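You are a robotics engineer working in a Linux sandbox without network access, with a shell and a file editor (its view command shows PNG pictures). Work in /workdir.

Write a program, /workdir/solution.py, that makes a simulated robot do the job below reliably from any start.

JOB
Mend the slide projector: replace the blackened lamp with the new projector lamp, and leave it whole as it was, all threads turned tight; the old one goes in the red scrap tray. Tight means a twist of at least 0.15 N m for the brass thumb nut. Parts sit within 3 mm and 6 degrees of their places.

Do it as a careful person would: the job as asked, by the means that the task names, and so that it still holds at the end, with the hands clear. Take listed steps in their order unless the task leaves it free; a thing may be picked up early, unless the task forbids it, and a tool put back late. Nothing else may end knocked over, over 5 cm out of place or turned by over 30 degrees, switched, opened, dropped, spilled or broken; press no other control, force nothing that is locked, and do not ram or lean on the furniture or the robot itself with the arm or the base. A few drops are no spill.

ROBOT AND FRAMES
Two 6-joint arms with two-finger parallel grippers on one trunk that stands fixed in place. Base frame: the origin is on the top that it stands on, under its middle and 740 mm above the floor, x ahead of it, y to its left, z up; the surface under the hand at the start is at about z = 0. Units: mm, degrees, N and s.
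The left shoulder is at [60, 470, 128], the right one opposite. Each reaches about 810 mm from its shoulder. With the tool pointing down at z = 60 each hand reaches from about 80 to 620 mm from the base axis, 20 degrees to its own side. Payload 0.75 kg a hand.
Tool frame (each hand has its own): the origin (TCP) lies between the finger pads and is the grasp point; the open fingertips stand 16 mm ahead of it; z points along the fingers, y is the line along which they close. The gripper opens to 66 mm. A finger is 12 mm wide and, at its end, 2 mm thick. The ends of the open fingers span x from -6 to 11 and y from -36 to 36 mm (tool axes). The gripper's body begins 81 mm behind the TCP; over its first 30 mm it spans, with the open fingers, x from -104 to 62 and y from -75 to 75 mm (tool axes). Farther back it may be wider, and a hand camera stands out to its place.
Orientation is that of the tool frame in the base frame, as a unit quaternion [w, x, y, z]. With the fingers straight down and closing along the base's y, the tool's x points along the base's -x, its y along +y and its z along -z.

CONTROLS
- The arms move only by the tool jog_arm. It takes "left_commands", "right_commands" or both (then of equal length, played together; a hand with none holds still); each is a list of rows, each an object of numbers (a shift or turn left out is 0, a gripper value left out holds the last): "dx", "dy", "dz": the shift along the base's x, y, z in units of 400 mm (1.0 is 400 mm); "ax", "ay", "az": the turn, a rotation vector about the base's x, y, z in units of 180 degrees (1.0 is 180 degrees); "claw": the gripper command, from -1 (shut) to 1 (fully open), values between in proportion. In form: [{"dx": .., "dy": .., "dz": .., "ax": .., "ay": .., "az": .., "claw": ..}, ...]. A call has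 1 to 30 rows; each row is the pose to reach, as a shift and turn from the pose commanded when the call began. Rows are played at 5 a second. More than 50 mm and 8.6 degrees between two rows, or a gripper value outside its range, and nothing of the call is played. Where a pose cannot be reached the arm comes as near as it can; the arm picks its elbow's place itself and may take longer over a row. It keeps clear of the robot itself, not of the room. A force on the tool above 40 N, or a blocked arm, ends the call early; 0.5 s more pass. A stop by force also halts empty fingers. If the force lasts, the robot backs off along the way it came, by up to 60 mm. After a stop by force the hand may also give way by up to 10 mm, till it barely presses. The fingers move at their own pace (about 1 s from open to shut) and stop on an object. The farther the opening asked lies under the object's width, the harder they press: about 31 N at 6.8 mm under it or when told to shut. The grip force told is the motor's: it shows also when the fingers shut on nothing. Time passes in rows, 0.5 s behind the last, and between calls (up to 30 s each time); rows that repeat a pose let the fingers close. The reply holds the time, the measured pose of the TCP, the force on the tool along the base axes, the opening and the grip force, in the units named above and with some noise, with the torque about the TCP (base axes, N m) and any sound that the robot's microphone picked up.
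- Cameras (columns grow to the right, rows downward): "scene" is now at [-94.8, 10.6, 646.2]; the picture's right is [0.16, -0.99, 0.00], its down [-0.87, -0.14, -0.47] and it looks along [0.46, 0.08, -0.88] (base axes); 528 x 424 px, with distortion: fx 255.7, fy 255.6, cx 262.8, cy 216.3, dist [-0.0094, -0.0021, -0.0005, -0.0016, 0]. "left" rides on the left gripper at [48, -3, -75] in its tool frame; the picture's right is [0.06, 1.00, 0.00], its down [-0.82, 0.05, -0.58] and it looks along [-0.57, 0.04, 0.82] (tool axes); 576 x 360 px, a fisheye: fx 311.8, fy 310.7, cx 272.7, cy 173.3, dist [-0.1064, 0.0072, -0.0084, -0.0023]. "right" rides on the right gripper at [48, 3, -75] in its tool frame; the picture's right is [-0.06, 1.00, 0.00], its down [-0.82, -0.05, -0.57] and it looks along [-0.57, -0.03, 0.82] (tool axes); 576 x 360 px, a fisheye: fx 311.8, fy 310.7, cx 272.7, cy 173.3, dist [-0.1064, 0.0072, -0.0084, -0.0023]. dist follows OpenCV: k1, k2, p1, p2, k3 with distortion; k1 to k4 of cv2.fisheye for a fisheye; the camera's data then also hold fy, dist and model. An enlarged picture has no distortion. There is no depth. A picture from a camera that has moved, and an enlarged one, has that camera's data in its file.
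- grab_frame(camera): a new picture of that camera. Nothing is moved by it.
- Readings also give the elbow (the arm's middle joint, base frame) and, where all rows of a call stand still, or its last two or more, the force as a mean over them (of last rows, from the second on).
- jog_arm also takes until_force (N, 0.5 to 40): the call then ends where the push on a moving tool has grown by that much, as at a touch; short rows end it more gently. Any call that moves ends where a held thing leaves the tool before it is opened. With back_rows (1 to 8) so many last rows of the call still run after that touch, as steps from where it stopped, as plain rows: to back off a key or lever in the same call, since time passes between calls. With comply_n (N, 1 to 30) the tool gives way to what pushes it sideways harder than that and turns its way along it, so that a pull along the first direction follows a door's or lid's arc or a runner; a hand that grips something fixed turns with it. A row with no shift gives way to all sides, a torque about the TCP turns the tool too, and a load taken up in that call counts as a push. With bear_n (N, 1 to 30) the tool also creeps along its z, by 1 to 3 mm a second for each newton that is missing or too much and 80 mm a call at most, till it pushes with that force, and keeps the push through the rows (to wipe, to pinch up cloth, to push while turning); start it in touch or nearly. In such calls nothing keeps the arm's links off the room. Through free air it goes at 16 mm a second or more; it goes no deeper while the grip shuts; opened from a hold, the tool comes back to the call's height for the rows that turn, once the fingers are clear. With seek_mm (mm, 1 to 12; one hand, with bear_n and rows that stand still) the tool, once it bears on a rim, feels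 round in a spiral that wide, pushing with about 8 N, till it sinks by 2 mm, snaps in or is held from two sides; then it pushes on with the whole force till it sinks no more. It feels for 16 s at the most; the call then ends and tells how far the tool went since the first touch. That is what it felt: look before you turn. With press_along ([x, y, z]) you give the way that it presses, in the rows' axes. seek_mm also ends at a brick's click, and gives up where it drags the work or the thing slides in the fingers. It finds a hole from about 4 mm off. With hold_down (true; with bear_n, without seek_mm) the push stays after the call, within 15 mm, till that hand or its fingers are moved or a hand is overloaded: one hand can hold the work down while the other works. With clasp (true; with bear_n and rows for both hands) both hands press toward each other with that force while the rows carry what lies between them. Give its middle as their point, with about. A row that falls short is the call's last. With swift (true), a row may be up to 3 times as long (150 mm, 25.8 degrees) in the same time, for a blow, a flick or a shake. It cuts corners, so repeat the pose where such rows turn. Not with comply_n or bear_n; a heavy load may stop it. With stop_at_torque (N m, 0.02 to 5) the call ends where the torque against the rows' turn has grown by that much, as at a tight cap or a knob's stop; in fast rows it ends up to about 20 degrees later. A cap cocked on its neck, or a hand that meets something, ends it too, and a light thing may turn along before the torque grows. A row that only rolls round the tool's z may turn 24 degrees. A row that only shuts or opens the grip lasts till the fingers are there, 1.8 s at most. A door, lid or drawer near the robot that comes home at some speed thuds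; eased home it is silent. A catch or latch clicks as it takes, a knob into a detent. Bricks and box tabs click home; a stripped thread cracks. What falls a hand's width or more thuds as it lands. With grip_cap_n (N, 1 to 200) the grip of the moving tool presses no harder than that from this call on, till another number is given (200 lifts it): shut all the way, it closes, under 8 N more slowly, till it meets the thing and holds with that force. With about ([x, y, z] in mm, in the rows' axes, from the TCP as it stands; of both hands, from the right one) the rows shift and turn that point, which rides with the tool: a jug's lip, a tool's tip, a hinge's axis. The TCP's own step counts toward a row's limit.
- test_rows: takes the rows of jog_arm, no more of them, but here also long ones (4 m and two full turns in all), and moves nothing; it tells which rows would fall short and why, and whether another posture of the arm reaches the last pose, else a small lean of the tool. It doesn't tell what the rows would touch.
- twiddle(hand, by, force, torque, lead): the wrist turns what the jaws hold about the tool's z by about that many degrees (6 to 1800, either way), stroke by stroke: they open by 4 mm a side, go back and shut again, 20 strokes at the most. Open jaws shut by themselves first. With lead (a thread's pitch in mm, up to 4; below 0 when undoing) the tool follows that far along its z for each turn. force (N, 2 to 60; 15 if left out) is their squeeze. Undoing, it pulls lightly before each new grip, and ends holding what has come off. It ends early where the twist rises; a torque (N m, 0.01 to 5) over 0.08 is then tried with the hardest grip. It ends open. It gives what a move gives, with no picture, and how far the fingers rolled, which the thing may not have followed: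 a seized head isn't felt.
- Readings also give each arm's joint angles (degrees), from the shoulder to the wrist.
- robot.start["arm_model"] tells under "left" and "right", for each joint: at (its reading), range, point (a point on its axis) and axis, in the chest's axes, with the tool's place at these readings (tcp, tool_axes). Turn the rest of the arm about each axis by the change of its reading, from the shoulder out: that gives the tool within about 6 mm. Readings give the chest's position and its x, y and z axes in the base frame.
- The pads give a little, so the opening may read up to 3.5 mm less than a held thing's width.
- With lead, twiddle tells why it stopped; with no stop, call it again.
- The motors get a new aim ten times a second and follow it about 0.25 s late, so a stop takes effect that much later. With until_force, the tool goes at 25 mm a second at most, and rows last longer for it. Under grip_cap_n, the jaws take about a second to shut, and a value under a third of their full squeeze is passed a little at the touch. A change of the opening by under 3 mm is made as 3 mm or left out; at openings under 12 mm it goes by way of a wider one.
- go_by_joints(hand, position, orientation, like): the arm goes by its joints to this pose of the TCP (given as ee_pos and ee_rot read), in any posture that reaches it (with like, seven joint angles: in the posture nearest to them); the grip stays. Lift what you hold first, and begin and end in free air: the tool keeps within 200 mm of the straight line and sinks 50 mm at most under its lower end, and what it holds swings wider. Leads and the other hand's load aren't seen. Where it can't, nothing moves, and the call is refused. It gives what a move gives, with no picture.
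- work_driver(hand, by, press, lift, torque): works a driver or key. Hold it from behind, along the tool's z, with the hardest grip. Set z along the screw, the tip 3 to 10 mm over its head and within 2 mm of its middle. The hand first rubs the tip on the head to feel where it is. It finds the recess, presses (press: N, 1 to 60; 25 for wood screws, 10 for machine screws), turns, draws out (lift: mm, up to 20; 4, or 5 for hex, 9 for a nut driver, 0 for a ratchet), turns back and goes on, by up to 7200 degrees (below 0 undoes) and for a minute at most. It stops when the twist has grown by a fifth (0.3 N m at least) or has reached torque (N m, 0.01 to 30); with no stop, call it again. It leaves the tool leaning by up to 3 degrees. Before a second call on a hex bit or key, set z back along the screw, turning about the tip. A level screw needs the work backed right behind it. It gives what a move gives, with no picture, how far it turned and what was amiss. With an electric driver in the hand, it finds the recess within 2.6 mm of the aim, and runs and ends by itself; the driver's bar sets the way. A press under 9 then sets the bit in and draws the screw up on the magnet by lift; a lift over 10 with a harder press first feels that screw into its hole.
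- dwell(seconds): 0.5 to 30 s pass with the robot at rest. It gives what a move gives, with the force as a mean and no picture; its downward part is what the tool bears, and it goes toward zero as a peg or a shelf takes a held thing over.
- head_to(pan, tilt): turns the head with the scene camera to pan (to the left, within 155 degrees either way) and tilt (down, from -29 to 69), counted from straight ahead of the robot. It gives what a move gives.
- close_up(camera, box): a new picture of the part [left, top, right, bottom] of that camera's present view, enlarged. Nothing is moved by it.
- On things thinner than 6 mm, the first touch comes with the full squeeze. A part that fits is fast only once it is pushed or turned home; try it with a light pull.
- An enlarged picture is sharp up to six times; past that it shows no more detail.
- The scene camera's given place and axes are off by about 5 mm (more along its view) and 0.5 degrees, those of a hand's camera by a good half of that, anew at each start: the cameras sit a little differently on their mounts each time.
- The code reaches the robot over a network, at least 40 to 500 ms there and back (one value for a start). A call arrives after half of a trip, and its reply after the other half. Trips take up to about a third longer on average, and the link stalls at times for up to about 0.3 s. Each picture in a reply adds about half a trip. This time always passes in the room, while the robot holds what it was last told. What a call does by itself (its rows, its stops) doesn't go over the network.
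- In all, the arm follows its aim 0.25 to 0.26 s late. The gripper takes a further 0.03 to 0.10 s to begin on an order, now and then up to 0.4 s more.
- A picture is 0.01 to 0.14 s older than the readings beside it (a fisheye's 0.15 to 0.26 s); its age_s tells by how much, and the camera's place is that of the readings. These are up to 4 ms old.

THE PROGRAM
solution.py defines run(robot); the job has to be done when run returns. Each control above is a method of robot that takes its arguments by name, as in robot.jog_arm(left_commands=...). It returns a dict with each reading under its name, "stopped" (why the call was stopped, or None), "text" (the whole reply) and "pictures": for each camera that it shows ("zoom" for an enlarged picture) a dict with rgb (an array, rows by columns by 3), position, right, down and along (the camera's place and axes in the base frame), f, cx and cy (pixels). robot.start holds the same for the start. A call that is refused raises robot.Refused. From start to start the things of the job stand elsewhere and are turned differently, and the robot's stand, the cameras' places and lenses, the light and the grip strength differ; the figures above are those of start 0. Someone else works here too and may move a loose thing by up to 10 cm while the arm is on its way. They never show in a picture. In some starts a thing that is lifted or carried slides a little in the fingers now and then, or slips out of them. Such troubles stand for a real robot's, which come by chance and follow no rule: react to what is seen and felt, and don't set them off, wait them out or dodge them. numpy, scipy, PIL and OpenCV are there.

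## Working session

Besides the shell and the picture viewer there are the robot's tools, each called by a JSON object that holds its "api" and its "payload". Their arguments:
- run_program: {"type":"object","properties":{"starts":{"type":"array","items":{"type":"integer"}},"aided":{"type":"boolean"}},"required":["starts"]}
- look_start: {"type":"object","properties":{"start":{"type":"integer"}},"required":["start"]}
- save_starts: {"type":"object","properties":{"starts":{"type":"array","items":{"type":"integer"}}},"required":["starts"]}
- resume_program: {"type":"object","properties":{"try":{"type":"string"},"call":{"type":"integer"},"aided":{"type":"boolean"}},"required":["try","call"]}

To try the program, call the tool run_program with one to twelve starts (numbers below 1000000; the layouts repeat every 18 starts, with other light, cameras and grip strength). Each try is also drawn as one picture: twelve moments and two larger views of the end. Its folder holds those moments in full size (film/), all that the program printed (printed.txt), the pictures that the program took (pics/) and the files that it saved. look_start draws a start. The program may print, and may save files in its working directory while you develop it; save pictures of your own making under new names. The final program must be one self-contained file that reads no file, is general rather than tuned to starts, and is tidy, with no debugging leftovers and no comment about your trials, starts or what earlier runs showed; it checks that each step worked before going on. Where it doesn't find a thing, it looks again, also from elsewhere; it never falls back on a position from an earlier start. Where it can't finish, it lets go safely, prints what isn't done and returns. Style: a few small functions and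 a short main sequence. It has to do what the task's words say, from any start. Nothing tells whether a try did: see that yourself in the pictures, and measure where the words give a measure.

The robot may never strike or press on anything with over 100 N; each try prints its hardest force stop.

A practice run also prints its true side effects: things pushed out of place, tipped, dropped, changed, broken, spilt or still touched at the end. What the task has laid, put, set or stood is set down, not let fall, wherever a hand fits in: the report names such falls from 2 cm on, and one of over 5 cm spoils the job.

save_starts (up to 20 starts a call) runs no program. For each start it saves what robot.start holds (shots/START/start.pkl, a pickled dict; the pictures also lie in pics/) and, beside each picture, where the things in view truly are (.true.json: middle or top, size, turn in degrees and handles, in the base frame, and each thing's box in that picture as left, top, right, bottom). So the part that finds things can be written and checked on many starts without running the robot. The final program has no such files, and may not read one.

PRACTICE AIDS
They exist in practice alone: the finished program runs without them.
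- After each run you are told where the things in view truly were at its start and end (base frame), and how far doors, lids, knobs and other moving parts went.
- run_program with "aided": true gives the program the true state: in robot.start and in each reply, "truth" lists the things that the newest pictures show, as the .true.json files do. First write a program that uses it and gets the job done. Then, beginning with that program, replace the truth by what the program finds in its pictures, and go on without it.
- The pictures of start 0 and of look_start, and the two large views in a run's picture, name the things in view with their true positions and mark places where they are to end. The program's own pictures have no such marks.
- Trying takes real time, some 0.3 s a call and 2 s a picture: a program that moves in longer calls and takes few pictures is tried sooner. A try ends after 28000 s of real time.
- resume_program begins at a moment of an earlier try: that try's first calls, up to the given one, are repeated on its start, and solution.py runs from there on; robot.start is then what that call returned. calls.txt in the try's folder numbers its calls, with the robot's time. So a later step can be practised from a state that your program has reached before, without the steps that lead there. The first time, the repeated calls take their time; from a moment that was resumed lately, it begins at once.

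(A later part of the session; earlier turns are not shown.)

```bash
cd /workdir && wc -l src/*.py && cat src/a_geom.py src/c_kin.py src/e_arm.py
```

```text
  141 src/a_geom.py
  321 src/b_fit.py
   59 src/c_kin.py
  180 src/d_shapes.py
  292 src/e_arm.py
  214 src/f_bench.py
  142 src/g_moves.py
  376 src/h_handle.py
   84 src/i_main.py
 1809 total
from collections import namedtuple
from functools import lru_cache
from itertools import islice, product

import numpy as np
import cv2
from scipy import ndimage
from scipy.linalg import block_diag
from scipy.spatial import ConvexHull
from scipy.spatial.transform import Rotation

UP = np.array([0., 0., 1.])


# ---------------------------------------------------------------- poses (4 x 4, mm and degrees)

def pose(p=(0, 0, 0), R=None):
    T = np.eye(4)
    T[:3, 3] = p
    if R is not None:
        T[:3, :3] = R
    return T


def rot(v):
    return cv2.Rodrigues(np.radians(np.asarray(v, float)))[0]


def rotvec(R):
    return Rotation.from_matrix(R[:3, :3]).as_rotvec(degrees=True)


def spin(axis, angle):
    """Turns about x, y or z (0, 1, 2), for one angle or many."""
    i, j, a = (axis + 1) % 3, (axis + 2) % 3, np.radians(angle)
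    T = np.zeros(np.shape(a) + (4, 4)) + np.eye(4)
    T[..., i, i], T[..., i, j], T[..., j, i], T[..., j, j] = np.cos(a), -np.sin(a), np.sin(a), np.cos(a)
    return T


def flat(x, y, z=0., yaw=0.):
    return pose((x, y, z)) @ spin(2, yaw)


def inv(T):
    return pose(-T[:3, :3].T @ T[:3, 3], T[:3, :3].T)


def apply(T, pts):
    """Points moved by one pose or by many."""
    return np.asarray(pts, float) @ np.swapaxes(T[..., :3, :3], -1, -2) + (T[:3, 3] if T.ndim == 2 else T[:, None, :3, 3])


def nudge(v):
    return pose(v[:3], rot(v[3:]))


def gap(A, B):
    """Shift and turn, along the base axes, that take pose A to pose B."""
    return np.r_[B[:3, 3] - A[:3, 3], rotvec(B[:3, :3] @ A[:3, :3].T)]


def moved(T, v):
    return pose(T[:3, 3] + v[:3], rot(v[3:]) @ T[:3, :3])


def raised(T, by):
    return pose(by * UP) @ T


def backed(T, by):
    return T @ pose(-by * UP)


def bearing(v):
    return np.degrees(np.arctan2(v[1], v[0]))


def wrap(a, period=360.):
    return (a + period / 2) % period - period / 2


def unit(v):
    v = np.asarray(v, float)
    return v / np.maximum(np.linalg.norm(v, axis=-1, keepdims=True), 1e-9)


def norm(v):
    return float(np.linalg.norm(v))


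# ---------------------------------------------------------------- pictures

class View:
    """A picture with its lens; T is the camera's pose."""

    def __init__(self, pic):
        self.rgb = np.asarray(pic['rgb'])
        self.h, self.w = self.rgb.shape[:2]
        axes = np.column_stack([pic['right'], pic['down'], pic['along']])
        self.T = pose(pic['position'], Rotation.from_matrix(axes).as_matrix())
        self.f = np.array([pic['f'], pic.get('fy', pic['f'])])
        self.c = np.array([pic['cx'], pic['cy']])
        self.dist = pic.get('dist')
        self.fisheye = pic.get('model') == 'fisheye'

    def pixels(self, q):
        """Pixels of points given in the camera's frame."""
        q = np.asarray(q, float)
        k = self.dist
        if self.fisheye:
            r = np.maximum(np.hypot(q[..., 0], q[..., 1]), 1e-9)
            a = np.arctan2(r, q[..., 2])
            b = np.minimum(a, 1.15) ** 2
            xy = q[..., :2] * (a * (1 + b * (k[0] + b * (k[1] + b * (k[2] + b * k[3])))) / r)[..., None]
        else:
            xy = q[..., :2] / np.maximum(q[..., 2:], 1.)
            if k is not None:
                x, y = xy[..., 0], xy[..., 1]
                b = np.minimum(x * x + y * y, 3.)
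                s = 1 + b * (k[0] + b * (k[1] + b * k[4]))
                xy = np.stack([x * s + 2 * k[2] * x * y + k[3] * (b + 2 * x * x),
                               y * s + k[2] * (b + 2 * y * y) + 2 * k[3] * x * y], -1)
        return xy * self.f + self.c

    def rays(self, uv):
        """Unit rays, in the camera's frame, through these pixels."""
        want = (np.asarray(uv, float) - self.c) / self.f
        xy = want.copy()
        for _ in range(12):
            if self.fisheye:
                a = np.maximum(np.linalg.norm(xy, axis=-1, keepdims=True), 1e-9)
                q = np.concatenate([xy / a * np.sin(a), np.cos(a)], -1)
            else:
                q = unit(np.concatenate([xy, np.ones_like(xy[..., :1])], -1))
            xy = xy + want - (self.pixels(q * 1000) - self.c) / self.f
        return q

    def inside(self, uv, margin=0):
        return ((uv[..., 0] >= margin) & (uv[..., 0] <= self.w - 1 - margin) &
                (uv[..., 1] >= margin) & (uv[..., 1] <= self.h - 1 - margin))


# ---------------------------------------------------------------- the arms' geometry

class Chain:
    """An arm's six joints: waist, shoulder, elbow, and a wrist whose three axes meet in a point."""

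    def __init__(self, start, side):
        m = start['arm_model'][side]
        self.real = [0, 1, 3, 4, 5, 6]
        at, self.range, point = (np.array(m[k])[self.real] for k in ('at', 'range', 'point'))
        self.sense = np.where([1, 0, 0, 1, 0, 1], -np.sign(m['axis'][0][2]), 1)     # the right arm counts mirrored
        upper = point[2] - point[1]
        self.shoulder = point[1] + (0, 0, round(start['chest position'][2]))
        self.upper, self.fore, self.hand = norm(upper), norm(point[4] - point[2]), norm(m['tcp'] - point[4])
        self.lean = np.degrees(np.arctan2(norm(upper[:2]), upper[2])) * np.sign(upper[0]) - at[1]

    def links(self, q):
        """The tool's pose and the frames of upper arm and forearm; q may hold many sets of angles."""
        waist = spin(2, -q[..., 0])
        upper, fore = waist @ spin(1, q[..., 1] + self.lean), waist @ spin(1, q[..., 1] + q[..., 2])
        upper[..., :3, 3] = self.shoulder
        fore[..., :3, 3] = self.shoulder + self.upper * upper[..., :3, 2]
        wrist = spin(2, -q[..., 3]) @ spin(1, q[..., 4]) @ spin(2, -q[..., 5])
        return fore @ pose(self.fore * UP) @ wrist @ pose(self.hand * UP), upper, fore

    def tool(self, q):
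        return self.links(q)[0]

    def rises(self, q):
        """How far the tool rises for a degree of each joint: the lever of its weight."""
        z = self.tool(q[..., None, :] + 0.1 * np.eye(7)[:, 1:])[..., 2, 3]
        return (z[..., 1:] - z[..., :1]) / 0.1

    def postures(self, goal):
        """The joint angles, elbow up, that put the tool at goal: none, one or two sets."""
        out = goal[:3, 3] - self.hand * goal[:3, 2] - self.shoulder
        far = norm(out)
        if not 150 < far < self.upper + self.fore:
            return []
        waist, slope = np.degrees([np.arctan2(out[1], out[0]), np.arccos(out[2] / far)])
        up, down = (np.degrees(np.arccos((a * a + far * far - b * b) / (2 * a * far)))
                    for a, b in ((self.upper, self.fore), (self.fore, self.upper)))
        M = (spin(2, waist) @ spin(1, slope + down)).T @ goal
        a, b, c = np.degrees([np.arctan2(M[1, 2], M[0, 2]), np.arccos(np.clip(M[2, 2], -1, 1)), np.arctan2(M[2, 1], -M[2, 0])])
        sets = [np.r_[-waist, slope - up - self.lean, up + down + self.lean, wrap(np.array(w))]
                for w in ((-a, b, -c), (180 - a, -b, 180 - c))]
        return [q for q in sets if np.all((q >= self.range[:, 0]) & (q <= self.range[:, 1]))]

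    def solve(self, goal, near):
        return min(self.postures(goal), key=lambda q: norm(q - near), default=None)

    def near(self, goal, q):
        """The joint angles for a pose close to that of q."""
        at = self.tool(q)
        J = np.array([gap(at, T) for T in self.tool(q + 0.1 * np.eye(6))]).T / 0.1
        for _ in range(2):
            q = q + np.linalg.solve(J.T @ J + 0.003 * np.eye(6), J.T @ gap(self.tool(q), goal))
        return q


# ---------------------------------------------------------------- what is believed, the head and the arms

class Trouble(Exception):
    """A step did not work."""


class Belief:
    """A Gaussian over named groups of numbers, improved by measurements."""

    def __init__(self, **spreads):
        ends = np.cumsum([len(s) for s in spreads.values()])
        self.part = {k: np.arange(e - len(s), e) for (k, s), e in zip(spreads.items(), ends)}
        self.x, self.cov = np.zeros(ends[-1]), np.diag(np.concatenate(list(spreads.values())) ** 2.)

    def __getitem__(self, name):
        return self.x[self.part[name]]

    def slopes(self, names, f, x):
        at = lambda y: f(*[y[self.part[n]] for n in names])
        value = at(x)
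        J = np.zeros((len(value), len(x)))
        for i in np.concatenate([self.part[n] for n in names]):
            J[:, i] = (at(x + 0.01 * (np.arange(len(x)) == i)) - value) / 0.01
        return value, J

    def learn(self, sightings):
        """Each sighting is (names, f, covariance), where f(the named groups) should be zero."""
        x = self.x
        noise = block_diag(*[s[2] for s in sightings])
        for _ in range(3):
            parts = [self.slopes(names, f, x) for names, f, _ in sightings]
            miss, J = np.concatenate([p[0] for p in parts]), np.vstack([p[1] for p in parts])
            gain = np.linalg.solve(J @ self.cov @ J.T + noise, J @ self.cov).T
            x = self.x - gain @ (miss + J @ (self.x - x))
        self.x, self.cov = x, self.cov - gain @ J @ self.cov
        self.cov = (self.cov + self.cov.T) / 2

    def loosen(self, name, spread):
        self.cov[self.part[name], self.part[name]] += np.asarray(spread, float) ** 2


def enlarged(robot, camera, lens, T, point, radius):
    """A close picture of a ball round the point, from a camera at T."""
    q = apply(inv(T), point)
    uv = np.clip(lens.pixels(q), 30, (lens.w - 30, lens.h - 30))
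    half = max(np.arctan2(radius, norm(q)) * lens.f[0], 30)
    frame = np.clip(np.r_[uv - half, uv + half], 0, (lens.w, lens.h) * 2)
    return View(robot.close_up(camera=camera, box=frame.tolist())['pictures']['zoom'])


class Head:
    """The scene camera. A view's pose(x) is the camera's true pose if its group of the belief is x."""
    side, spread = 'head', np.array([4, 4, 6, 0.4, 0.4, 0.4])

    def __init__(self, robot, belief):
        self.robot, self.belief, self.lens = robot, belief, View(robot.start['pictures']['scene'])

    def placed(self, view):
        within = inv(self.lens.T) @ view.T
        view.pose = lambda x: self.lens.T @ nudge(x) @ within
        view.T = view.pose(self.belief['head'])
        return view

    def wide(self):
        return self.placed(View(self.robot.grab_frame(camera='scene')['pictures']['scene']))

    def picture(self, point, radius):
        return self.placed(enlarged(self.robot, 'scene', self.lens, self.lens.T @ nudge(self.belief['head']), point, radius))


class Lag:
    """How far each joint comes to rest behind its aim, learned as the arm moves.

    It is a sum of a constant, the sag under the arm's weight and under a load, and a friction that grows with the weight."""

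    def __init__(self, chain):
        self.chain = chain
        self.gains = np.array([[0, 0, 0, 0.3, 0], [0, 0.6, 0.3, 0.35, 0.15], [0, 0.6, 0.3, 0.35, 0.15]] + [[0, 0.6, 0.6, 0.1, 0]] * 3)
        self.cov = np.array([np.diag([0.2, 0.4, 0.2, 0.15, 0.1]) ** 2] * 6)

    def terms(self, q, load, sign):
        lever, sign = self.chain.rises(q) / np.radians(300), np.broadcast_to(sign, 6)
        return np.column_stack([np.ones(6), lever, lever * load, sign, sign * np.abs(lever)])

    def __call__(self, q, load, sign):
        return (self.terms(q, load, sign) * self.gains).sum(1)

    def learn(self, q, load, sign, lag):
        terms, miss = self.terms(q, load, sign), np.clip(lag - self(q, load, sign), -1, 1)
        for j in np.nonzero(sign)[0]:
            self.cov[j] += np.diag([0.06, 0, 0, 0.02, 0]) ** 2
            pull = self.cov[j] @ terms[j]
            gain = pull / (terms[j] @ pull + 0.13 ** 2)
            self.gains[j] += gain * miss[j]
            self.cov[j] -= np.outer(gain, pull)


class Arm:
    """One arm. Poses given to it and told by it are true ones: readings corrected by the belief."""
    # Joint zeros, joint scales, sag, sag under a load, the arm's foot, the camera's mount.
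    spread = np.r_[1.5, 1.5, 1.5, 3, 3, 3, [0.4] * 6, [0.5] * 6, [0.3] * 6, [2] * 3, [0.3] * 3, [3] * 3, [0.25] * 3]

    def __init__(self, robot, side, belief):
        self.robot, self.side, self.belief = robot, side, belief
        self.chain = Chain(robot.start, side)
        self.lag, self.slid = Lag(self.chain), np.zeros(6)
        self.held, self.span, self.snapped = None, 0., False
        self.take_in(robot.start)
        self.lens = View(robot.start['pictures'][side])
        self.mount, self.aim = inv(self.read) @ self.lens.T, self.read

    # -- where it is

    def take_in(self, reply):
        s = self.side
        w, x, y, z = reply[s + '_ee_rot']
        self.width, self.force = reply[s + '_gripper_width'], np.array(reply[s + '_force'])
        self.q = np.array(reply[s + '_joint angles'])[self.chain.real] * self.chain.sense
        self.set_reading(pose(reply[s + '_ee_pos'], Rotation.from_quat([x, y, z, w]).as_matrix()))

    def set_reading(self, T):
        self.read, self.q = T, self.chain.near(T, self.q)

    def load(self):
        return self.held.weight if self.held else 0.

    def links(self, q, x=None, load=None):
        """The true poses of tool, upper arm and forearm at the read joint angles q."""
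        x = self.belief[self.side] if x is None else x
        bend = (x[12:18] + x[18:24] * (self.load() if load is None else load)) * self.chain.rises(q) / np.radians(300)
        q = q + x[:6] + x[6:12] * np.sin(np.radians(q - (60, 0, 90, 0, 90, 0))) + bend
        return nudge(x[24:30]) @ np.array(self.chain.links(q))

    def now(self):
        return self.links(self.q)[0]

    def camera(self, x=None):
        """The camera's true pose in the tool's frame."""
        return self.mount @ nudge((self.belief[self.side] if x is None else x)[30:])

    def shapes(self, q=None, width=None):
        """Its fingers, hand and links with their poses."""
        tool, upper, fore = self.links(self.q if q is None else q)
        half = (self.width if width is None else width) / 2
        return [(FINGERS[s], tool @ pose((0, s * half, 0))) for s in FINGERS] + [(HAND, tool), (FOREARM, fore), (UPPER_ARM, upper)]

    def joints_for(self, goal, q):
        """The joint angles, near q, to be read when the tool truly is at goal; None if out of reach."""
        for _ in range(3):
            q = self.chain.solve(moved(self.chain.tool(q), gap(self.links(q)[0], goal)), q)
            if q is None:
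                return None
        return q

    def posture(self, goal, near=None):
        """Joint angles for goal that leave some room to the joints' ends and to the wrist's dead point, or None."""
        q = min(self.chain.postures(goal), key=lambda q: abs(q[3]), default=None) if near is None else near
        q = None if q is None else self.joints_for(goal, q)
        roomy = q is not None and np.all(np.abs(q - self.chain.range.T).min(0) > (8, 2, 6, 8, 1.5, 8)) and abs(q[4]) > 14
        return q if roomy and (near is None or np.abs(q - near).max() < 70) else None

    def postures(self, goals):
        """The same for poses that the tool passes one after the other; None unless it reaches all."""
        qs = []
        for goal in goals:
            qs.append(self.posture(goal, qs[-1] if qs else None))
            if qs[-1] is None:
                return None
        return np.array(qs)

    # -- moving

    def call(self, name, **arguments):
        """Returns why the call stopped early, or None."""
        reply = getattr(self.robot, name)(**arguments)
        self.take_in(reply)
        self.snapped = 'snap' in reply['text']
        if reply['stopped']:
            self.aim = self.chain.tool(self.q + self.lag(self.q, self.load(), 0))
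        return reply['stopped']

    def check_hold(self):
        if self.held and self.width < self.span - 5:
            thing = self.release(None)
            raise Trouble('the %s slipped out' % thing.name)

    def aimed(self):
        """The joint angles of the commanded pose."""
        return self.chain.near(self.aim, self.q)

    def rows(self, steps, width=None, **options):
        """Play shifts and turns of the commanded pose; the jaws get their order with the first."""
        rows = [dict(zip(('dx', 'dy', 'dz', 'ax', 'ay', 'az'), np.r_[s[:3] / 400, s[3:] / 180].tolist())) for s in steps]
        if width is not None:
            rows[0]['claw'] = float(np.clip(width / 33 - 1, -1, 1))
        self.aim = moved(self.aim, steps[-1])
        stopped = self.call('jog_arm', **{self.side + '_commands': rows}, **options)
        self.check_hold()
        if stopped:
            raise Trouble('the %s arm was stopped: %s' % (self.side, stopped))

    def jaws(self, width, **options):
        self.rows([np.zeros(6)], width, **options)

    def go(self, goal, pace=25.):
        """Straight to goal, `pace` mm a row, allowing for the joints' friction."""
        start, end = self.q, self.joints_for(goal, self.q)
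        if end is None or np.abs(end - start).max() > 100:
            raise Trouble('the %s arm does not reach' % self.side)
        self.slid = np.sign(end - start) * (np.abs(end - start) > 0.06)
        back, ahead, wanted = (self.lag(end, self.load(), sign) for sign in (-1, 1, self.slid))
        lead = np.where(self.slid, wanted, np.clip(self.aimed() - start, back, np.maximum(ahead, back)))
        way = gap(self.aim, self.chain.tool(end + lead))
        n = int(np.clip(np.ceil(max(norm(way[:3]) / pace, norm(way[3:]) / 6)), 1, 30))
        slack = gap(self.aim, self.chain.tool(start + lead)) * (n > 1) * (norm(self.aimed() - start - lead) < 3)
        self.rows([slack + (way - slack) * (i + 1) / n for i in range(n)])

    def adapt(self):
        """After a move through free air: learn how far the joints that were to move trail their aim."""
        self.lag.learn(self.q, self.load(), self.slid, self.aimed() - self.q)

    def settle(self, goal, within=0.6, point=TIPS, tries=5):
        """Go on correcting till that point of the tool is within so many mm of its place."""
        for _ in range(tries):
            if norm((apply(self.now(), point) - apply(goal, point)) @ goal[:3, :3] * (1, 1, 0.4)) < within:
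                break
            self.go(goal)
            self.adapt()

    def feel(self, goal, way, give, beyond=0., step=2.5):
        """Step along `way` to goal and beyond, till something keeps the tool `give` mm behind. Returns how far goal still is."""
        short = lambda: (goal - self.now())[:3, 3] @ way
        aim = short()
        while short() - aim < give and aim > -beyond:
            aim = max(aim - step, -beyond)
            self.go(pose(-aim * way) @ goal, step)
            if self.snapped:
                break
        return short()

    def swing(self, end):
        """To these joint angles, all joints moving evenly."""
        self.slid = np.where(np.abs(end - self.q) > 1, np.sign(end - self.q), 0)
        end = np.clip(end + self.lag(end, self.load(), self.slid), *(self.chain.range + (0.3, -0.3)).T)
        aim = self.chain.tool(end)
        x, y, z, w = Rotation.from_matrix(aim[:3, :3]).as_quat()
        stopped = self.call('go_by_joints', hand=self.side, position=aim[:3, 3].tolist(), orientation=[w, x, y, z],
                            like=np.insert(end * self.chain.sense, 2, 0).tolist())
        self.aim = self.aim if stopped else aim
        self.check_hold()
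        if stopped:
            raise Trouble('the %s arm was stopped: %s' % (self.side, stopped))
        self.adapt()

    def roll(self, by, ahead, width, **options):
        """Set the jaws, then turn the wrist about the tool's z and go so far along it."""
        n, z = int(np.ceil(abs(by) / 23)), self.aim[:3, 2]
        self.rows([np.r_[z * ahead, z * by] * i / n for i in range(n + 1)], width, **options)

    # -- holding

    def grasp(self, thing, width):
        self.jaws(0, grip_cap_n=thing.squeeze)
        self.jaws(0)
        if not width - 5 < self.width < width + 3:
            self.jaws(width + 14)
            raise Trouble('the fingers missed the %s' % thing.name)
        self.held, self.span = thing, self.width
        thing.put_at(thing.now(), self)

    def release(self, onto):
        thing, self.held = self.held, None
        thing.put_at(thing.now(), onto)
        return thing

    # -- its camera

    def placed(self, view):
        """A view's pose(x) is the camera's true pose if the arm's group of the belief is x."""
        self.set_reading(view.T @ inv(self.mount))
        q, load = self.q, self.load()
        view.pose = lambda x: self.links(q, x, load)[0] @ self.camera(x)
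        view.T = view.pose(self.belief[self.side])
        return view

    def wide(self):
        return self.placed(View(self.robot.grab_frame(camera=self.side)['pictures'][self.side]))

    def picture(self, point, radius):
        return self.placed(enlarged(self.robot, self.side, self.lens, self.now() @ self.camera(), point, radius))
```

```bash
cd /workdir && cat src/g_moves.py src/i_main.py
```

```text
# ---------------------------------------------------------------- moving about

REST = np.array([0., -25, 92, 0, 108, 0])
LIFTS = ((0, 0), (10, -4), (20, -8), (32, -8), (40, 15), (55, 25))      # shoulder back, elbow folded


def between(a, b):
    return np.linspace(a, b, int(np.abs((b - a) * (1, 1, 1, 0.6, 0.6, 0.3)).max() / 3) + 2)


def swing(bench, arm, end):
    """To these joint angles, by the lowest way that is clear."""
    lift = lambda q, back, fold: np.clip(q + (0, -back, fold, 0, back - fold, 0), *(arm.chain.range + (3, -3)).T) if back else q
    ups = [[lift(q, *l) for l in LIFTS] for q in (arm.q, end)]
    leg = lru_cache()(lambda k, i: bench.room(arm, between(ups[k][0], ups[k][i])))
    enough, ways = min(8, leg(0, 0), leg(1, 0)) - 1, []
    for i, j in sorted(product(range(len(LIFTS)), repeat=2), key=sum):
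        room = min(leg(0, i), leg(1, j))
        if room > min(enough, 0) - 4:
            ways.append((min(room, bench.room(arm, between(ups[0][i], ups[1][j]))), i, j))
            if ways[-1][0] >= enough:
                break
    room, i, j = max(ways, key=lambda w: w[0])
    if room < min(enough, 0) - 4:
        raise Trouble('the %s arm has no clear way' % arm.side)
    for q in [ups[0][i]] * (i > 0) + [ups[1][j]] * (j > 0) + [end]:
        arm.swing(q)


def reach(bench, arm, goal, q):
    """To a pose and its posture: straight if it is near."""
    way = gap(arm.now(), goal)
    if norm(way[:3]) < 60 and norm(way[3:]) < 12:
        arm.go(goal, 15)
    else:
        swing(bench, arm, q)


def rest(bench, arm):
    if np.abs(arm.q - REST).max() > 8:
        swing(bench, arm, REST)


def choose(options, rate, what):
    """The first option with room to spare, else the roomiest. rate(option) gives (room, postures) or None."""
    rated = []
    for option in options:
        rating = rate(option)
        if rating is not None:
            rated.append((rating[0], option, rating[1]))
            if rating[0] >= 0:
                break
    if not rated or max(r[0] for r in rated) < -4:
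        raise Trouble('there is no room to ' + what)
    return max(rated, key=lambda r: r[0])[1:]


def rate_path(bench, arm, goals, width=None, skip=(), other=None):
    """Room along tool poses from the innermost to the outermost; at that one, the things in skip count too."""
    qs = arm.postures(goals)
    if qs is None:
        return None
    path = np.vstack([np.linspace(a, b, 3, endpoint=False) for a, b in zip(qs, qs[1:])] + [qs[-1:]])
    return min(bench.room(arm, path, width, skip, other), bench.room(arm, qs[-1], width, (), other)), qs


def facing(arm, point, roll, tilt, far):
    """A tool pose from which the camera sees the point from so far, just clear of the fingers."""
    ahead = arm.mount[:3, 3] + far * unit(arm.mount[:3, 2] - 0.08 * arm.mount[:3, 1])
    return flat(*point, bearing(point - arm.chain.shoulder)) @ spin(1, -tilt) @ spin(2, roll) @ DOWN @ pose(-ahead)


def peer(bench, arm, point, far, rolls=(0, -60, 60, -120, 120), least=0):
    """Bring the camera to bear on a point."""
    def rate(T):
        q = arm.posture(T)
        return None if q is None else (bench.room(arm, q) - 15, q)
    views = [facing(arm, point, roll, tilt, far + more) for more in (0, 40, 80, 130) for tilt in range(least, 60, 12) for roll in rolls]
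    swing(bench, arm, choose(views, rate, 'look')[1])


# ---------------------------------------------------------------- getting to know the bench

def nearest_arm(bench, point):
    return min(bench.arms, key=lambda arm: norm((point - arm.chain.shoulder)[:2]))


def find(bench, thing, arm=None):
    """Find a thing that is on the table: from where the hand is, from the head, and then from elsewhere."""
    near = thing.middle() if thing.T is not None else None
    if arm and not arm.held and bench.spot(arm, thing, near):
        return
    for arm in bench.arms:
        rest(bench, arm)
    if bench.spot(bench.head, thing):
        return
    places = [t.middle() for t in (thing, bench.board, bench.projector) if t.T is not None]
    for place in places + [np.array([x, y, 0.]) for x in (300, 120) for y in (-250, 250)]:
        arm = nearest_arm(bench, place)
        for rolls in ((0, -40, 40), (100, -100, 140, -140)):
            try:
                rest(bench, bench.other(arm))
                peer(bench, arm, place * (1, 1, 0), 300, rolls)
            except Trouble:
                continue
            if not arm.held and bench.spot(arm, thing):
                return
    raise Trouble('the %s is not to be found' % thing.name)


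def calibrate(bench, arm):
    """Look at the projector from several sides, to learn where hand and camera truly are."""
    arm.jaws(30)
    bench.sight_fingers(arm)
    arm.jaws(66)
    views = [((0, 30), 0, 290, 7.), ((80, 50), 0, 220, 5.), ((0, 30), 24, 220, 3.), ((-80, -50), 0, 220, 3.), ((130, -130, 0), 0, 220, 3.)]
    for rolls, least, far, doubt in views:
        peer(bench, arm, apply(bench.projector.now(), (20, 0, 130)), far, rolls, least)
        bench.sight(arm, doubt=doubt, radius=0.4 * far)
    rest(bench, arm)


def survey(bench):
    """Find the projector, measure all cameras against it, and then find the rest."""
    head = bench.head
    for arm in bench.arms:
        rest(bench, arm)
    view = head.wide()
    if not bench.spot(head, bench.projector, view=view):
        find(bench, bench.projector)
    bench.sight(head, doubt=4., radius=140)
    bench.map_table(view)
    bench.main = nearest_arm(bench, bench.hood.middle())
    for arm in (bench.main, bench.other(bench.main)):
        calibrate(bench, arm)
    view = head.wide()
    missing = [t for t in (bench.tray, bench.board, bench.new) if not bench.spot(head, t, view=view)]
    bench.map_table(view)
    for thing in missing:
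        find(bench, thing)


# ---------------------------------------------------------------- the job

def prepare(bench):
    survey(bench)
    for part in (bench.hood, bench.baffle):
        part.holds = [hold for hold in part.holds if bench.main.postures(
            [raised(part.now() @ hold.T, h) for h in (0, CLEAR + 5 - part.seat[2, 3])]) is not None]
    reserve(bench)


def take_off(bench, part):
    arm = bench.main
    if part.on is bench.projector:
        unscrew(bench, arm, part) if part in bench.nuts else pick(bench, arm, part)
    if part.on is arm:
        park(bench, arm)


def throw_out(bench, lamp):
    if lamp.on is bench.projector:
        pick(bench, bench.main, lamp)
    elif lamp.on is None:
        pick(bench, nearest_arm(bench, lamp.middle()), lamp)
    scrap(bench)
    bench.reserved = []


def put_on(bench, part):
    arm = bench.main
    rest(bench, bench.other(arm))
    if part.on is not bench.projector:
        fetch(bench, part)
    elif part not in bench.nuts:
        pick(bench, arm, part)
    screw_on(bench, arm, part) if part in bench.nuts else seat(bench, arm)
    far, turn = misfit(bench, arm, part)
    if far > 2.4 or turn > 4:
        raise Trouble('the %s does not sit right' % part.name)


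def finish(bench):
    for arm in bench.arms:
        rest(bench, arm)


def steps_of(bench):
    covers = [*bench.nuts, bench.hood, bench.baffle, bench.chimney]
    return ([('look round', prepare, ())] + [('take off the ' + p.name, take_off, (p,)) for p in covers] +
            [('scrap the old lamp', throw_out, (bench.old,))] +
            [('fit the ' + p.name, put_on, (p,)) for p in [bench.new] + covers[::-1]] + [('draw back', finish, ())])


def recover(bench):
    """After a trouble: draw back the hands that hold nothing."""
    for arm in bench.arms:
        if not arm.held and np.abs(arm.q - REST).max() > 8:
            arm.jaws(min(max(arm.width + 10, 30), 66))
            arm.go(backed(arm.now(), 30), 10)


def attempt(bench, step, things, tries=4):
    for left in range(tries, 0, -1):
        try:
            if left < tries:
                recover(bench)
            return step(bench, *things)
        except (Trouble, bench.robot.Refused) as trouble:
            print('Trouble:', trouble)
            if left == 1:
                raise


def run(robot):
    bench = Bench(robot)
    steps = steps_of(bench)
    for i, (_, step, things) in enumerate(steps):
        try:
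            attempt(bench, step, things)
        except (Trouble, robot.Refused):
            print('Not done:', ', '.join(what for what, _, _ in steps[i:]))
            return
    print('Done.')
```

```bash
cd /workdir && cat src/h_handle.py; cat x3.py
```

```text
# ---------------------------------------------------------------- taking and putting

GAP = 14        # how much wider than a thing the jaws open
CLEAR = 186     # the height at which a part is clear of the projector's posts


def turned(holds, angles):
    """The holds on a round thing, turned about its axis."""
    return [Hold(spin(2, a) @ hold.T, hold.width) for hold in holds for a in angles]


def by_top(thing):
    """Whether a thing is held along its axis."""
    return abs(thing.T[2, 2]) > 0.7


def square(thing):
    """Count a held round thing's turn anew, so that it is held as by the first of its holds."""
    if not thing.period:
        tool, hold = inv(thing.T), (thing.holds if by_top(thing) else thing.side_holds)[0].T
        axis = 1 if by_top(thing) else 2
        thing.T = thing.T @ spin(2, bearing(tool[:, axis]) - bearing(hold[:, axis]))


def best_hold(bench, arm, thing, holds, lift, at=None, other=None):
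    """The first hold with room, and the postures at it and 26 and 60 mm before it."""
    def rate(hold):
        tool = (thing.now() if at is None else at) @ hold.T
        if arm.postures([tool, raised(tool, lift)]) is not None:
            return rate_path(bench, arm, [backed(tool, d) for d in (0, 26, 60)], hold.width + GAP, [thing], other)
    return choose(holds, rate, 'take the ' + thing.name)


def holds_for(thing):
    """The ways to take a thing as it stands or lies."""
    if thing.upright():
        return turned(thing.holds, (0, 45, -45) if thing.on is None and not thing.period else (0,))
    return turned(thing.side_holds, bearing(-thing.now()[2]) + np.array([0, 10, -10]))


def measure(bench, arm, thing, doubt):
    """Tells whether the hand's camera sees the thing about where it is thought to be."""
    if thing.on is bench.projector:
        bench.sight(arm, thing)
        return True
    if thing is bench.new and bench.board.T is not None and norm(bench.board.middle() - thing.middle()) < 90:
        bench.look(arm, bench.board, doubt)
    return bench.look(arm, thing, doubt) > SURE


def grip(bench, arm, thing, holds=None, lift=30):
    """Come up to a thing, looking at it on the way, and close the jaws on it."""
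    far = 2
    for _ in range(6):
        hold, qs = best_hold(bench, arm, thing, holds or holds_for(thing), lift)
        before = thing.now()
        arm.jaws(hold.width + GAP)
        reach(bench, arm, backed(before @ hold.T, (0, 26, 60)[far]), qs[far])
        if not measure(bench, arm, thing, 7. if far == 2 else 2.):
            if thing.on is not None:
                raise Trouble('the %s is not to be seen' % thing.name)
            find(bench, thing, arm)
            far = 2
        elif far == 1 and norm(thing.middle() - apply(before, thing.centre)) < 5:
            break
        else:
            far = 1 if norm(thing.middle() - apply(before, thing.centre)) < 25 else 2
    else:
        raise Trouble('the %s does not keep still' % thing.name)
    tool = thing.now() @ hold.T
    arm.settle(backed(tool, 26), 1.)
    if arm.feel(tool, tool[:3, 2], 4, step=9) > 3:
        raise Trouble('the fingers met something at the ' + thing.name)
    arm.settle(tool, 1., tries=2)
    arm.grasp(thing, hold.width)
    square(thing)


def pick(bench, arm, thing):
    lift = CLEAR - thing.seat[2, 3] if thing.on is bench.projector else 30
    grip(bench, arm, thing, lift=lift)
    lift_out(bench, arm, lift)


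def lift_out(bench, arm, lift):
    tool = arm.now()
    arm.go(raised(tool, 9), 3)
    arm.settle(raised(tool, 9), 1., tries=3)
    arm.go(raised(tool, lift), 8)
    if arm.now()[2, 3] < tool[2, 3] + lift - 8:
        raise Trouble('the %s does not come free' % arm.held.name)
    bench.look(arm, arm.held, 1.)


def let_go(arm, onto):
    thing = arm.release(onto)
    arm.jaws(arm.span + GAP)
    arm.go(backed(arm.now(), 40), 12)
    return thing


def best_place(bench, arm, thing, in_hand, places):
    """The first place with room, and the postures at it and over it."""
    def rate(place):
        tool = place @ inv(in_hand)
        down = rate_path(bench, arm, [tool, raised(tool, 45)], skip=[thing], width=arm.span if arm.held else 32)
        if down and down[0] > -4:
            away = rate_path(bench, arm, [tool, backed(tool, 60)], (arm.span if arm.held else 32) + GAP, [thing])
            return away and (min(down[0], away[0]), down[1])
    return choose(places, rate, 'put the %s down' % thing.name)


def put(bench, arm, places, beyond=16):
    """Set what the arm holds down at the first of the places that has room."""
    thing = arm.held
    place, qs = best_place(bench, arm, thing, thing.T, places)
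    swing(bench, arm, qs[-1])
    bench.look(arm, thing, 1.)
    tool = place @ inv(thing.T)
    arm.go(raised(tool, 14), 10)
    arm.adapt()
    arm.feel(tool, -UP, 3, beyond)
    arm.go(raised(arm.now(), -0.5))
    let_go(arm, None)
    if not thing.upright():
        thing.T = thing.resting(thing.middle(), bearing(thing.T[:, 2]), thing.rests[-1])
    if bench.look(arm, thing, 4.) < SURE:
        find(bench, thing, arm)


def parking(bench, arm, near, others=()):
    """Poses for the held thing on the bare table, clear of everything, the nearest first; the others must reach them too."""
    thing = arm.held
    rest = np.eye(4) if by_top(thing) else thing.rests[-1]
    cells = np.argwhere(bench.bare[::2, ::2] > np.sort(thing.size)[1] / 2 + 8) * 2 * CELL + CORNER
    out = np.array([np.linalg.norm(cells - a.chain.shoulder[:2], axis=1) for a in (arm, *others)])
    cost = np.linalg.norm(cells - near[:2], axis=1) + 3 * np.maximum(out.max(0) - 440, 0) + 3 * np.maximum(240 - out[0], 0)
    shapes = bench.obstacles(arm) + bench.reserved
    cost += 4 * np.maximum(np.sort(thing.size)[1] / 2 + 60 - bench.clearance(np.c_[cells, np.full(len(cells), 5)], shapes), 0)
    yaw = bearing(thing.now()[:, 1]) - 90 - bearing(thing.middle() - arm.chain.shoulder)
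    for cell in cells[np.argsort(cost)][np.sort(cost) < 900]:
        for turn in (0, 45, -45, 90, -90, 135, -135, 180):
            place = thing.resting(cell, yaw + turn + bearing(cell - arm.chain.shoulder[:2]), rest)
            room = bench.clearance(apply(place, thing.skin), shapes).min()
            if room > 22:
                yield place
            elif room < 8:
                break


def park(bench, arm):
    put(bench, arm, parking(bench, arm, bench.projector.now()[:3, 3]))


def hand_over(bench, giver, holds):
    """Pass a round thing to the other arm; one of the two holds it by its top, the other by its side."""
    thing, taker = giver.held, bench.other(giver)
    top_turns, side_turns = np.array([0, 180, 90, -90, 45, -45, 135, -135]) - 70, (0, 25, -25)
    upper, turns, holds = (giver, top_turns, turned(holds, side_turns)) if by_top(thing) else (taker, side_turns, turned(holds, top_turns))

    def rate(at):
        for turn in turns:
            tool = at @ spin(2, turn) @ inv(thing.T)
            mine = rate_path(bench, giver, [backed(tool, 40), tool], other=[])
            if mine and mine[0] > 10:
                try:
                    hold, qs = best_hold(bench, taker, thing, holds, 0, at, giver.shapes(mine[1][-1]))
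                except Trouble:
                    continue
                return bench.room(giver, mine[1], giver.span + GAP, [thing], taker.shapes(qs[0], hold.width)), mine[1]

    spots = [np.array(p, float) for p in product((260, 330, 190), (0, 70, -70), (290, 340))]
    meetings = [flat(*p, bearing(upper.chain.shoulder - p)) @ spin(1, lean) @ pose(-50 * UP) for lean in (45, 30, 60) for p in spots]
    rest(bench, taker)
    at, qs = choose(meetings, rate, 'pass the %s on' % thing.name)
    swing(bench, giver, qs[-1])
    bench.look(giver, thing, 1.)
    thing.T = thing.T @ spin(2, bearing((inv(thing.now()) @ at)[:, 0]))
    grip(bench, taker, thing, holds, 0)
    giver.held = None
    giver.jaws(giver.span + GAP)
    giver.go(backed(giver.now(), 45), 12)
    rest(bench, giver)
    bench.look(taker, thing, 1.)


def can_take(bench, arm, thing):
    try:
        return best_hold(bench, arm, thing, holds_for(thing), 30, other=[])
    except Trouble:
        return None


def fetch(bench, thing):
    """Get a thing from the table into the main arm's hand, held by its top."""
    main, helper = bench.main, bench.other(bench.main)
    for _ in range(6):
        if thing.on is main and by_top(thing):
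            return
        if thing.on is helper and not by_top(thing) and apply(inv(thing.T), TIPS)[2] < 0.56 * thing.size[2]:
            hand_over(bench, helper, thing.holds[:1])
        elif thing.on is not None:
            arm = thing.on
            put(bench, arm, parking(bench, arm, np.array([300, 0]), [main, helper]))
            rest(bench, arm)
        else:
            arm = main if thing.upright() else helper
            arm = arm if can_take(bench, arm, thing) else bench.other(arm)
            rest(bench, bench.other(arm))
            pick(bench, arm, thing)
    raise Trouble('the %s does not get into the hand' % thing.name)


def tray_places(bench, lamp, in_hand, leans):
    """Poses of a lamp that touches the tray's floor, its top raised by one of these angles and the jaws level."""
    for lean, yaw, turn in product(leans, sorted(range(0, 360, 15), key=lambda a: abs(wrap(a, 180))), (90, 270)):
        T = spin(2, yaw) @ spin(1, 90 - lean) @ spin(2, turn - bearing(in_hand[1]))
        peg = -40 * unit(T[:3, 2] * (1, 1, 0))
        yield bench.tray.now() @ pose(peg + (3 - apply(T, lamp.corners)[:, 2].min()) * UP) @ T


LEANS = (25, 33, 41)


def reserve(bench):
    """Keep the room free that the hands will need at the tray and at the new lamp."""
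    arm, in_hand, qs = bench.main, inv(bench.old.holds[0].T), []
    try:
        qs.append((arm, best_place(bench, arm, bench.old, in_hand, tray_places(bench, bench.old, in_hand, LEANS))[1]))
    except Trouble:
        pass
    qs += [(arm, taken[1]) for arm in bench.arms for taken in [can_take(bench, arm, bench.new)] if taken][::1]
    bench.reserved = [shape for arm, some in qs for q in some[::len(some) - 1] for shape in arm.shapes(q)[:4]]


def scrap(bench):
    """Lay the old lamp in the tray: leaning, from the main arm, or else lying, from the other one."""
    lamp, tray = bench.old, bench.tray
    arm = lamp.on
    if arm is bench.main and nearest_arm(bench, tray.middle()) is not arm:
        hand_over(bench, arm, lamp.side_holds[:10])
        arm = lamp.on
    peer(bench, arm, tray.middle(), 230)
    if bench.look(arm, tray, 8.) < SURE:
        find(bench, tray, arm)
    put(bench, arm, tray_places(bench, lamp, lamp.T, LEANS if by_top(lamp) else (0,)), 6)


# ---------------------------------------------------------------- fitting parts

SEARCH = [(0, 0), (0, 0), (1.5, 0), (-1.5, 0), (0, 1.5), (0, -1.5)]


def seat_pose(bench, part, turn, height=0.):
    """The tool's pose when the part in its hand is so high over its seat."""
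    return raised(bench.projector.now(), height) @ part.seat @ spin(2, turn) @ inv(part.T)


def lower_in(bench, arm, turns):
    """Bring the held part over its seat, and down through all that it must fit. Returns its turn."""
    part = arm.held
    heights = np.linspace(0, CLEAR - part.seat[2, 3], 3)
    turn, qs = choose(turns, lambda a: rate_path(bench, arm, [seat_pose(bench, part, a, h) for h in heights], None, [part]),
                      'fit the ' + part.name)
    swing(bench, arm, qs[-1])
    for mouth in part.mouths:
        lead = apply(part.T, (0, 0, 0))
        for x, y in SEARCH:
            aim = lambda height: pose((x, y, 0)) @ seat_pose(bench, part, turn, height)
            arm.go(aim(mouth + 6), 6)
            arm.adapt()
            bench.sight(arm)
            arm.settle(aim(mouth + 3), 0.7, lead)
            if arm.feel(aim(mouth - 4), -UP, 3.5, 2, 3) < 1.5:
                break
        else:
            raise Trouble('the %s does not go in' % part.name)
    return turn


def seat(bench, arm):
    part = arm.held
    jaws = bearing(part.T[1])
    turn = lower_in(bench, arm, [0] if part.period else [bearing(hold.T[:, 1]) - jaws for hold in part.holds[:4]])
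    arm.go(seat_pose(bench, part, turn, 5), 5)
    arm.feel(seat_pose(bench, part, turn), -UP, part.push, part.push + 2)
    arm.go(raised(arm.now(), -0.5))
    let_go(arm, bench.projector)


def misfit(bench, arm, part):
    """By the camera: how far a part is off its seat, in mm and degrees."""
    bench.sight(arm, part)
    off = gap(part.seat, part.T)
    return norm(apply(part.T, part.centre) - apply(part.seat, part.centre)), norm(off[3:] * (1, 1, part.period > 0))


# ---------------------------------------------------------------- thumb nuts

NUT_GAP = 33


def strokes(bench, arm, nut):
    """The ends of the widest turn that the wrist has room for over a nut, as turns of the nut's hold."""
    tool = bench.projector.now() @ nut.seat
    hold, q = choose(nut.holds, lambda h: (lambda q: None if q is None else (0, q))(arm.posture(tool @ h.T)), 'turn a nut')
    angles = np.arange(-160, 161, 10)
    free = [bench.room(arm, np.r_[q[:5], a], NUT_GAP, [nut, bench.hood]) > 0 for a in angles]
    label, count = ndimage.label(free)
    run = angles[label == 1 + np.argmax(np.bincount(label, minlength=2)[1:])]
    if len(run) < 7:
        raise Trouble('there is no room to turn a nut')
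    return [Hold(hold.T @ spin(2, q[5] - a), hold.width) for a in run[[0, -1]]], float(run[-1] - run[0])


def onto_nut(bench, arm, nut, hold):
    arm.jaws(NUT_GAP)
    above = backed(nut.now() @ hold.T, 30)
    reach(bench, arm, above, arm.posture(above))
    bench.sight(arm, nut)
    nut.T = raised(nut.seat, max(nut.T[2, 3] - nut.seat[2, 3], 0))
    tool = nut.now() @ hold.T
    arm.settle(backed(tool, 22), 1.)
    if arm.feel(tool, -UP, 4, step=8) > 3:
        raise Trouble('the fingers met something at a nut')


def unscrew(bench, arm, nut):
    (hold, _), sweep = strokes(bench, arm, nut)
    onto_nut(bench, arm, nut, hold)
    for _ in range(int(14 * 360 / sweep)):
        arm.settle(nut.now() @ hold.T, 1., (0, 0, 0), 3)
        arm.roll(-sweep, -sweep / 360, 0, grip_cap_n=nut.squeeze)
        nut.T = raised(nut.T, sweep / 360)
        if nut.T[2, 3] > nut.seat[2, 3] + 6:
            tool, aim = arm.now(), arm.aim
            arm.go(raised(tool, 4))
            if arm.now()[2, 3] > tool[2, 3] + 2:
                nut.T = raised(nut.T, arm.now()[2, 3] - tool[2, 3])
                arm.grasp(nut, hold.width)
                square(nut)
                return lift_out(bench, arm, 25)
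            arm.rows([gap(arm.aim, aim)])
        arm.roll(sweep, 0, NUT_GAP)
    raise Trouble('a thumb nut does not come off')


def screw_on(bench, arm, nut):
    (_, hold), sweep = strokes(bench, arm, nut)
    if nut.on is arm:
        turn = lower_in(bench, arm, [bearing(hold.T[:, 1]) - bearing(nut.T[1])])
        arm.feel(seat_pose(bench, nut, turn), -UP, 2, 0, 1.5)
        arm.release(bench.projector)
    else:
        onto_nut(bench, arm, nut, hold)
    tighten(bench, arm, nut, hold, sweep)


def tighten(bench, arm, nut, hold, sweep):
    for _ in range(int(14 * 360 / sweep)):
        z = arm.now()[2, 3]
        for _ in range(4):
            arm.roll(sweep / 4, sweep / 1440, 0, grip_cap_n=nut.squeeze)
            lag = arm.q[5] - arm.aimed()[5]
            print('lag', lag)
            if lag > 5:
                break
        if lag > 5:
            break
        nut.T = raised(nut.T, -min(sweep / 360, nut.T[2, 3] - nut.seat[2, 3]))
        arm.roll(-sweep, 0, NUT_GAP)
        arm.settle(nut.now() @ hold.T, 1., (0, 0, 0), 3)
    arm.jaws(NUT_GAP)
    arm.go(backed(arm.now(), 35), 12)

def tighten(bench, arm, nut, hold, sweep):
    for k in range(12):
        try:
            arm.roll(sweep, sweep / 360, 0, grip_cap_n=12, stop_at_torque=0.06)
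        except Trouble as e:
            log('STOP',e); break
        nut.T = raised(nut.T, -min(sweep / 360, nut.T[2, 3] - nut.seat[2, 3]))
        arm.roll(-sweep, 0, NUT_GAP)
        if k in (0,3,6): bench.sight(arm,nut); log('nut',nut.T[:3,3]); nut.T = raised(nut.seat, max(nut.T[2, 3] - nut.seat[2, 3], 0))
        arm.settle(nut.now() @ hold.T, 1., (0, 0, 0), 3)
    arm.jaws(NUT_GAP); bench.sight(arm,nut); log('nut',nut.T[:3,3]); nut.T=nut.seat
    arm.roll(-100 if arm.q[5]<0 else -0.1,0,NUT_GAP)
    arm.jaws(0,grip_cap_n=200); arm.jaws(0)
    z=arm.aim[:3,2]
    for i in range(20):
        arm.rows([np.r_[0,0,0,z*4]]*4)
        log('  lag6',(arm.q[5]-arm.aimed()[5]).round(2),arm.q[5].round(2),D['r'][arm.side+'_ft_torque'],D['r'].get('heard'))
        if D['r'][arm.side+'_ft_torque'][2]>0.6: break
    arm.jaws(NUT_GAP)
    arm.go(backed(arm.now(), 35), 12)
```

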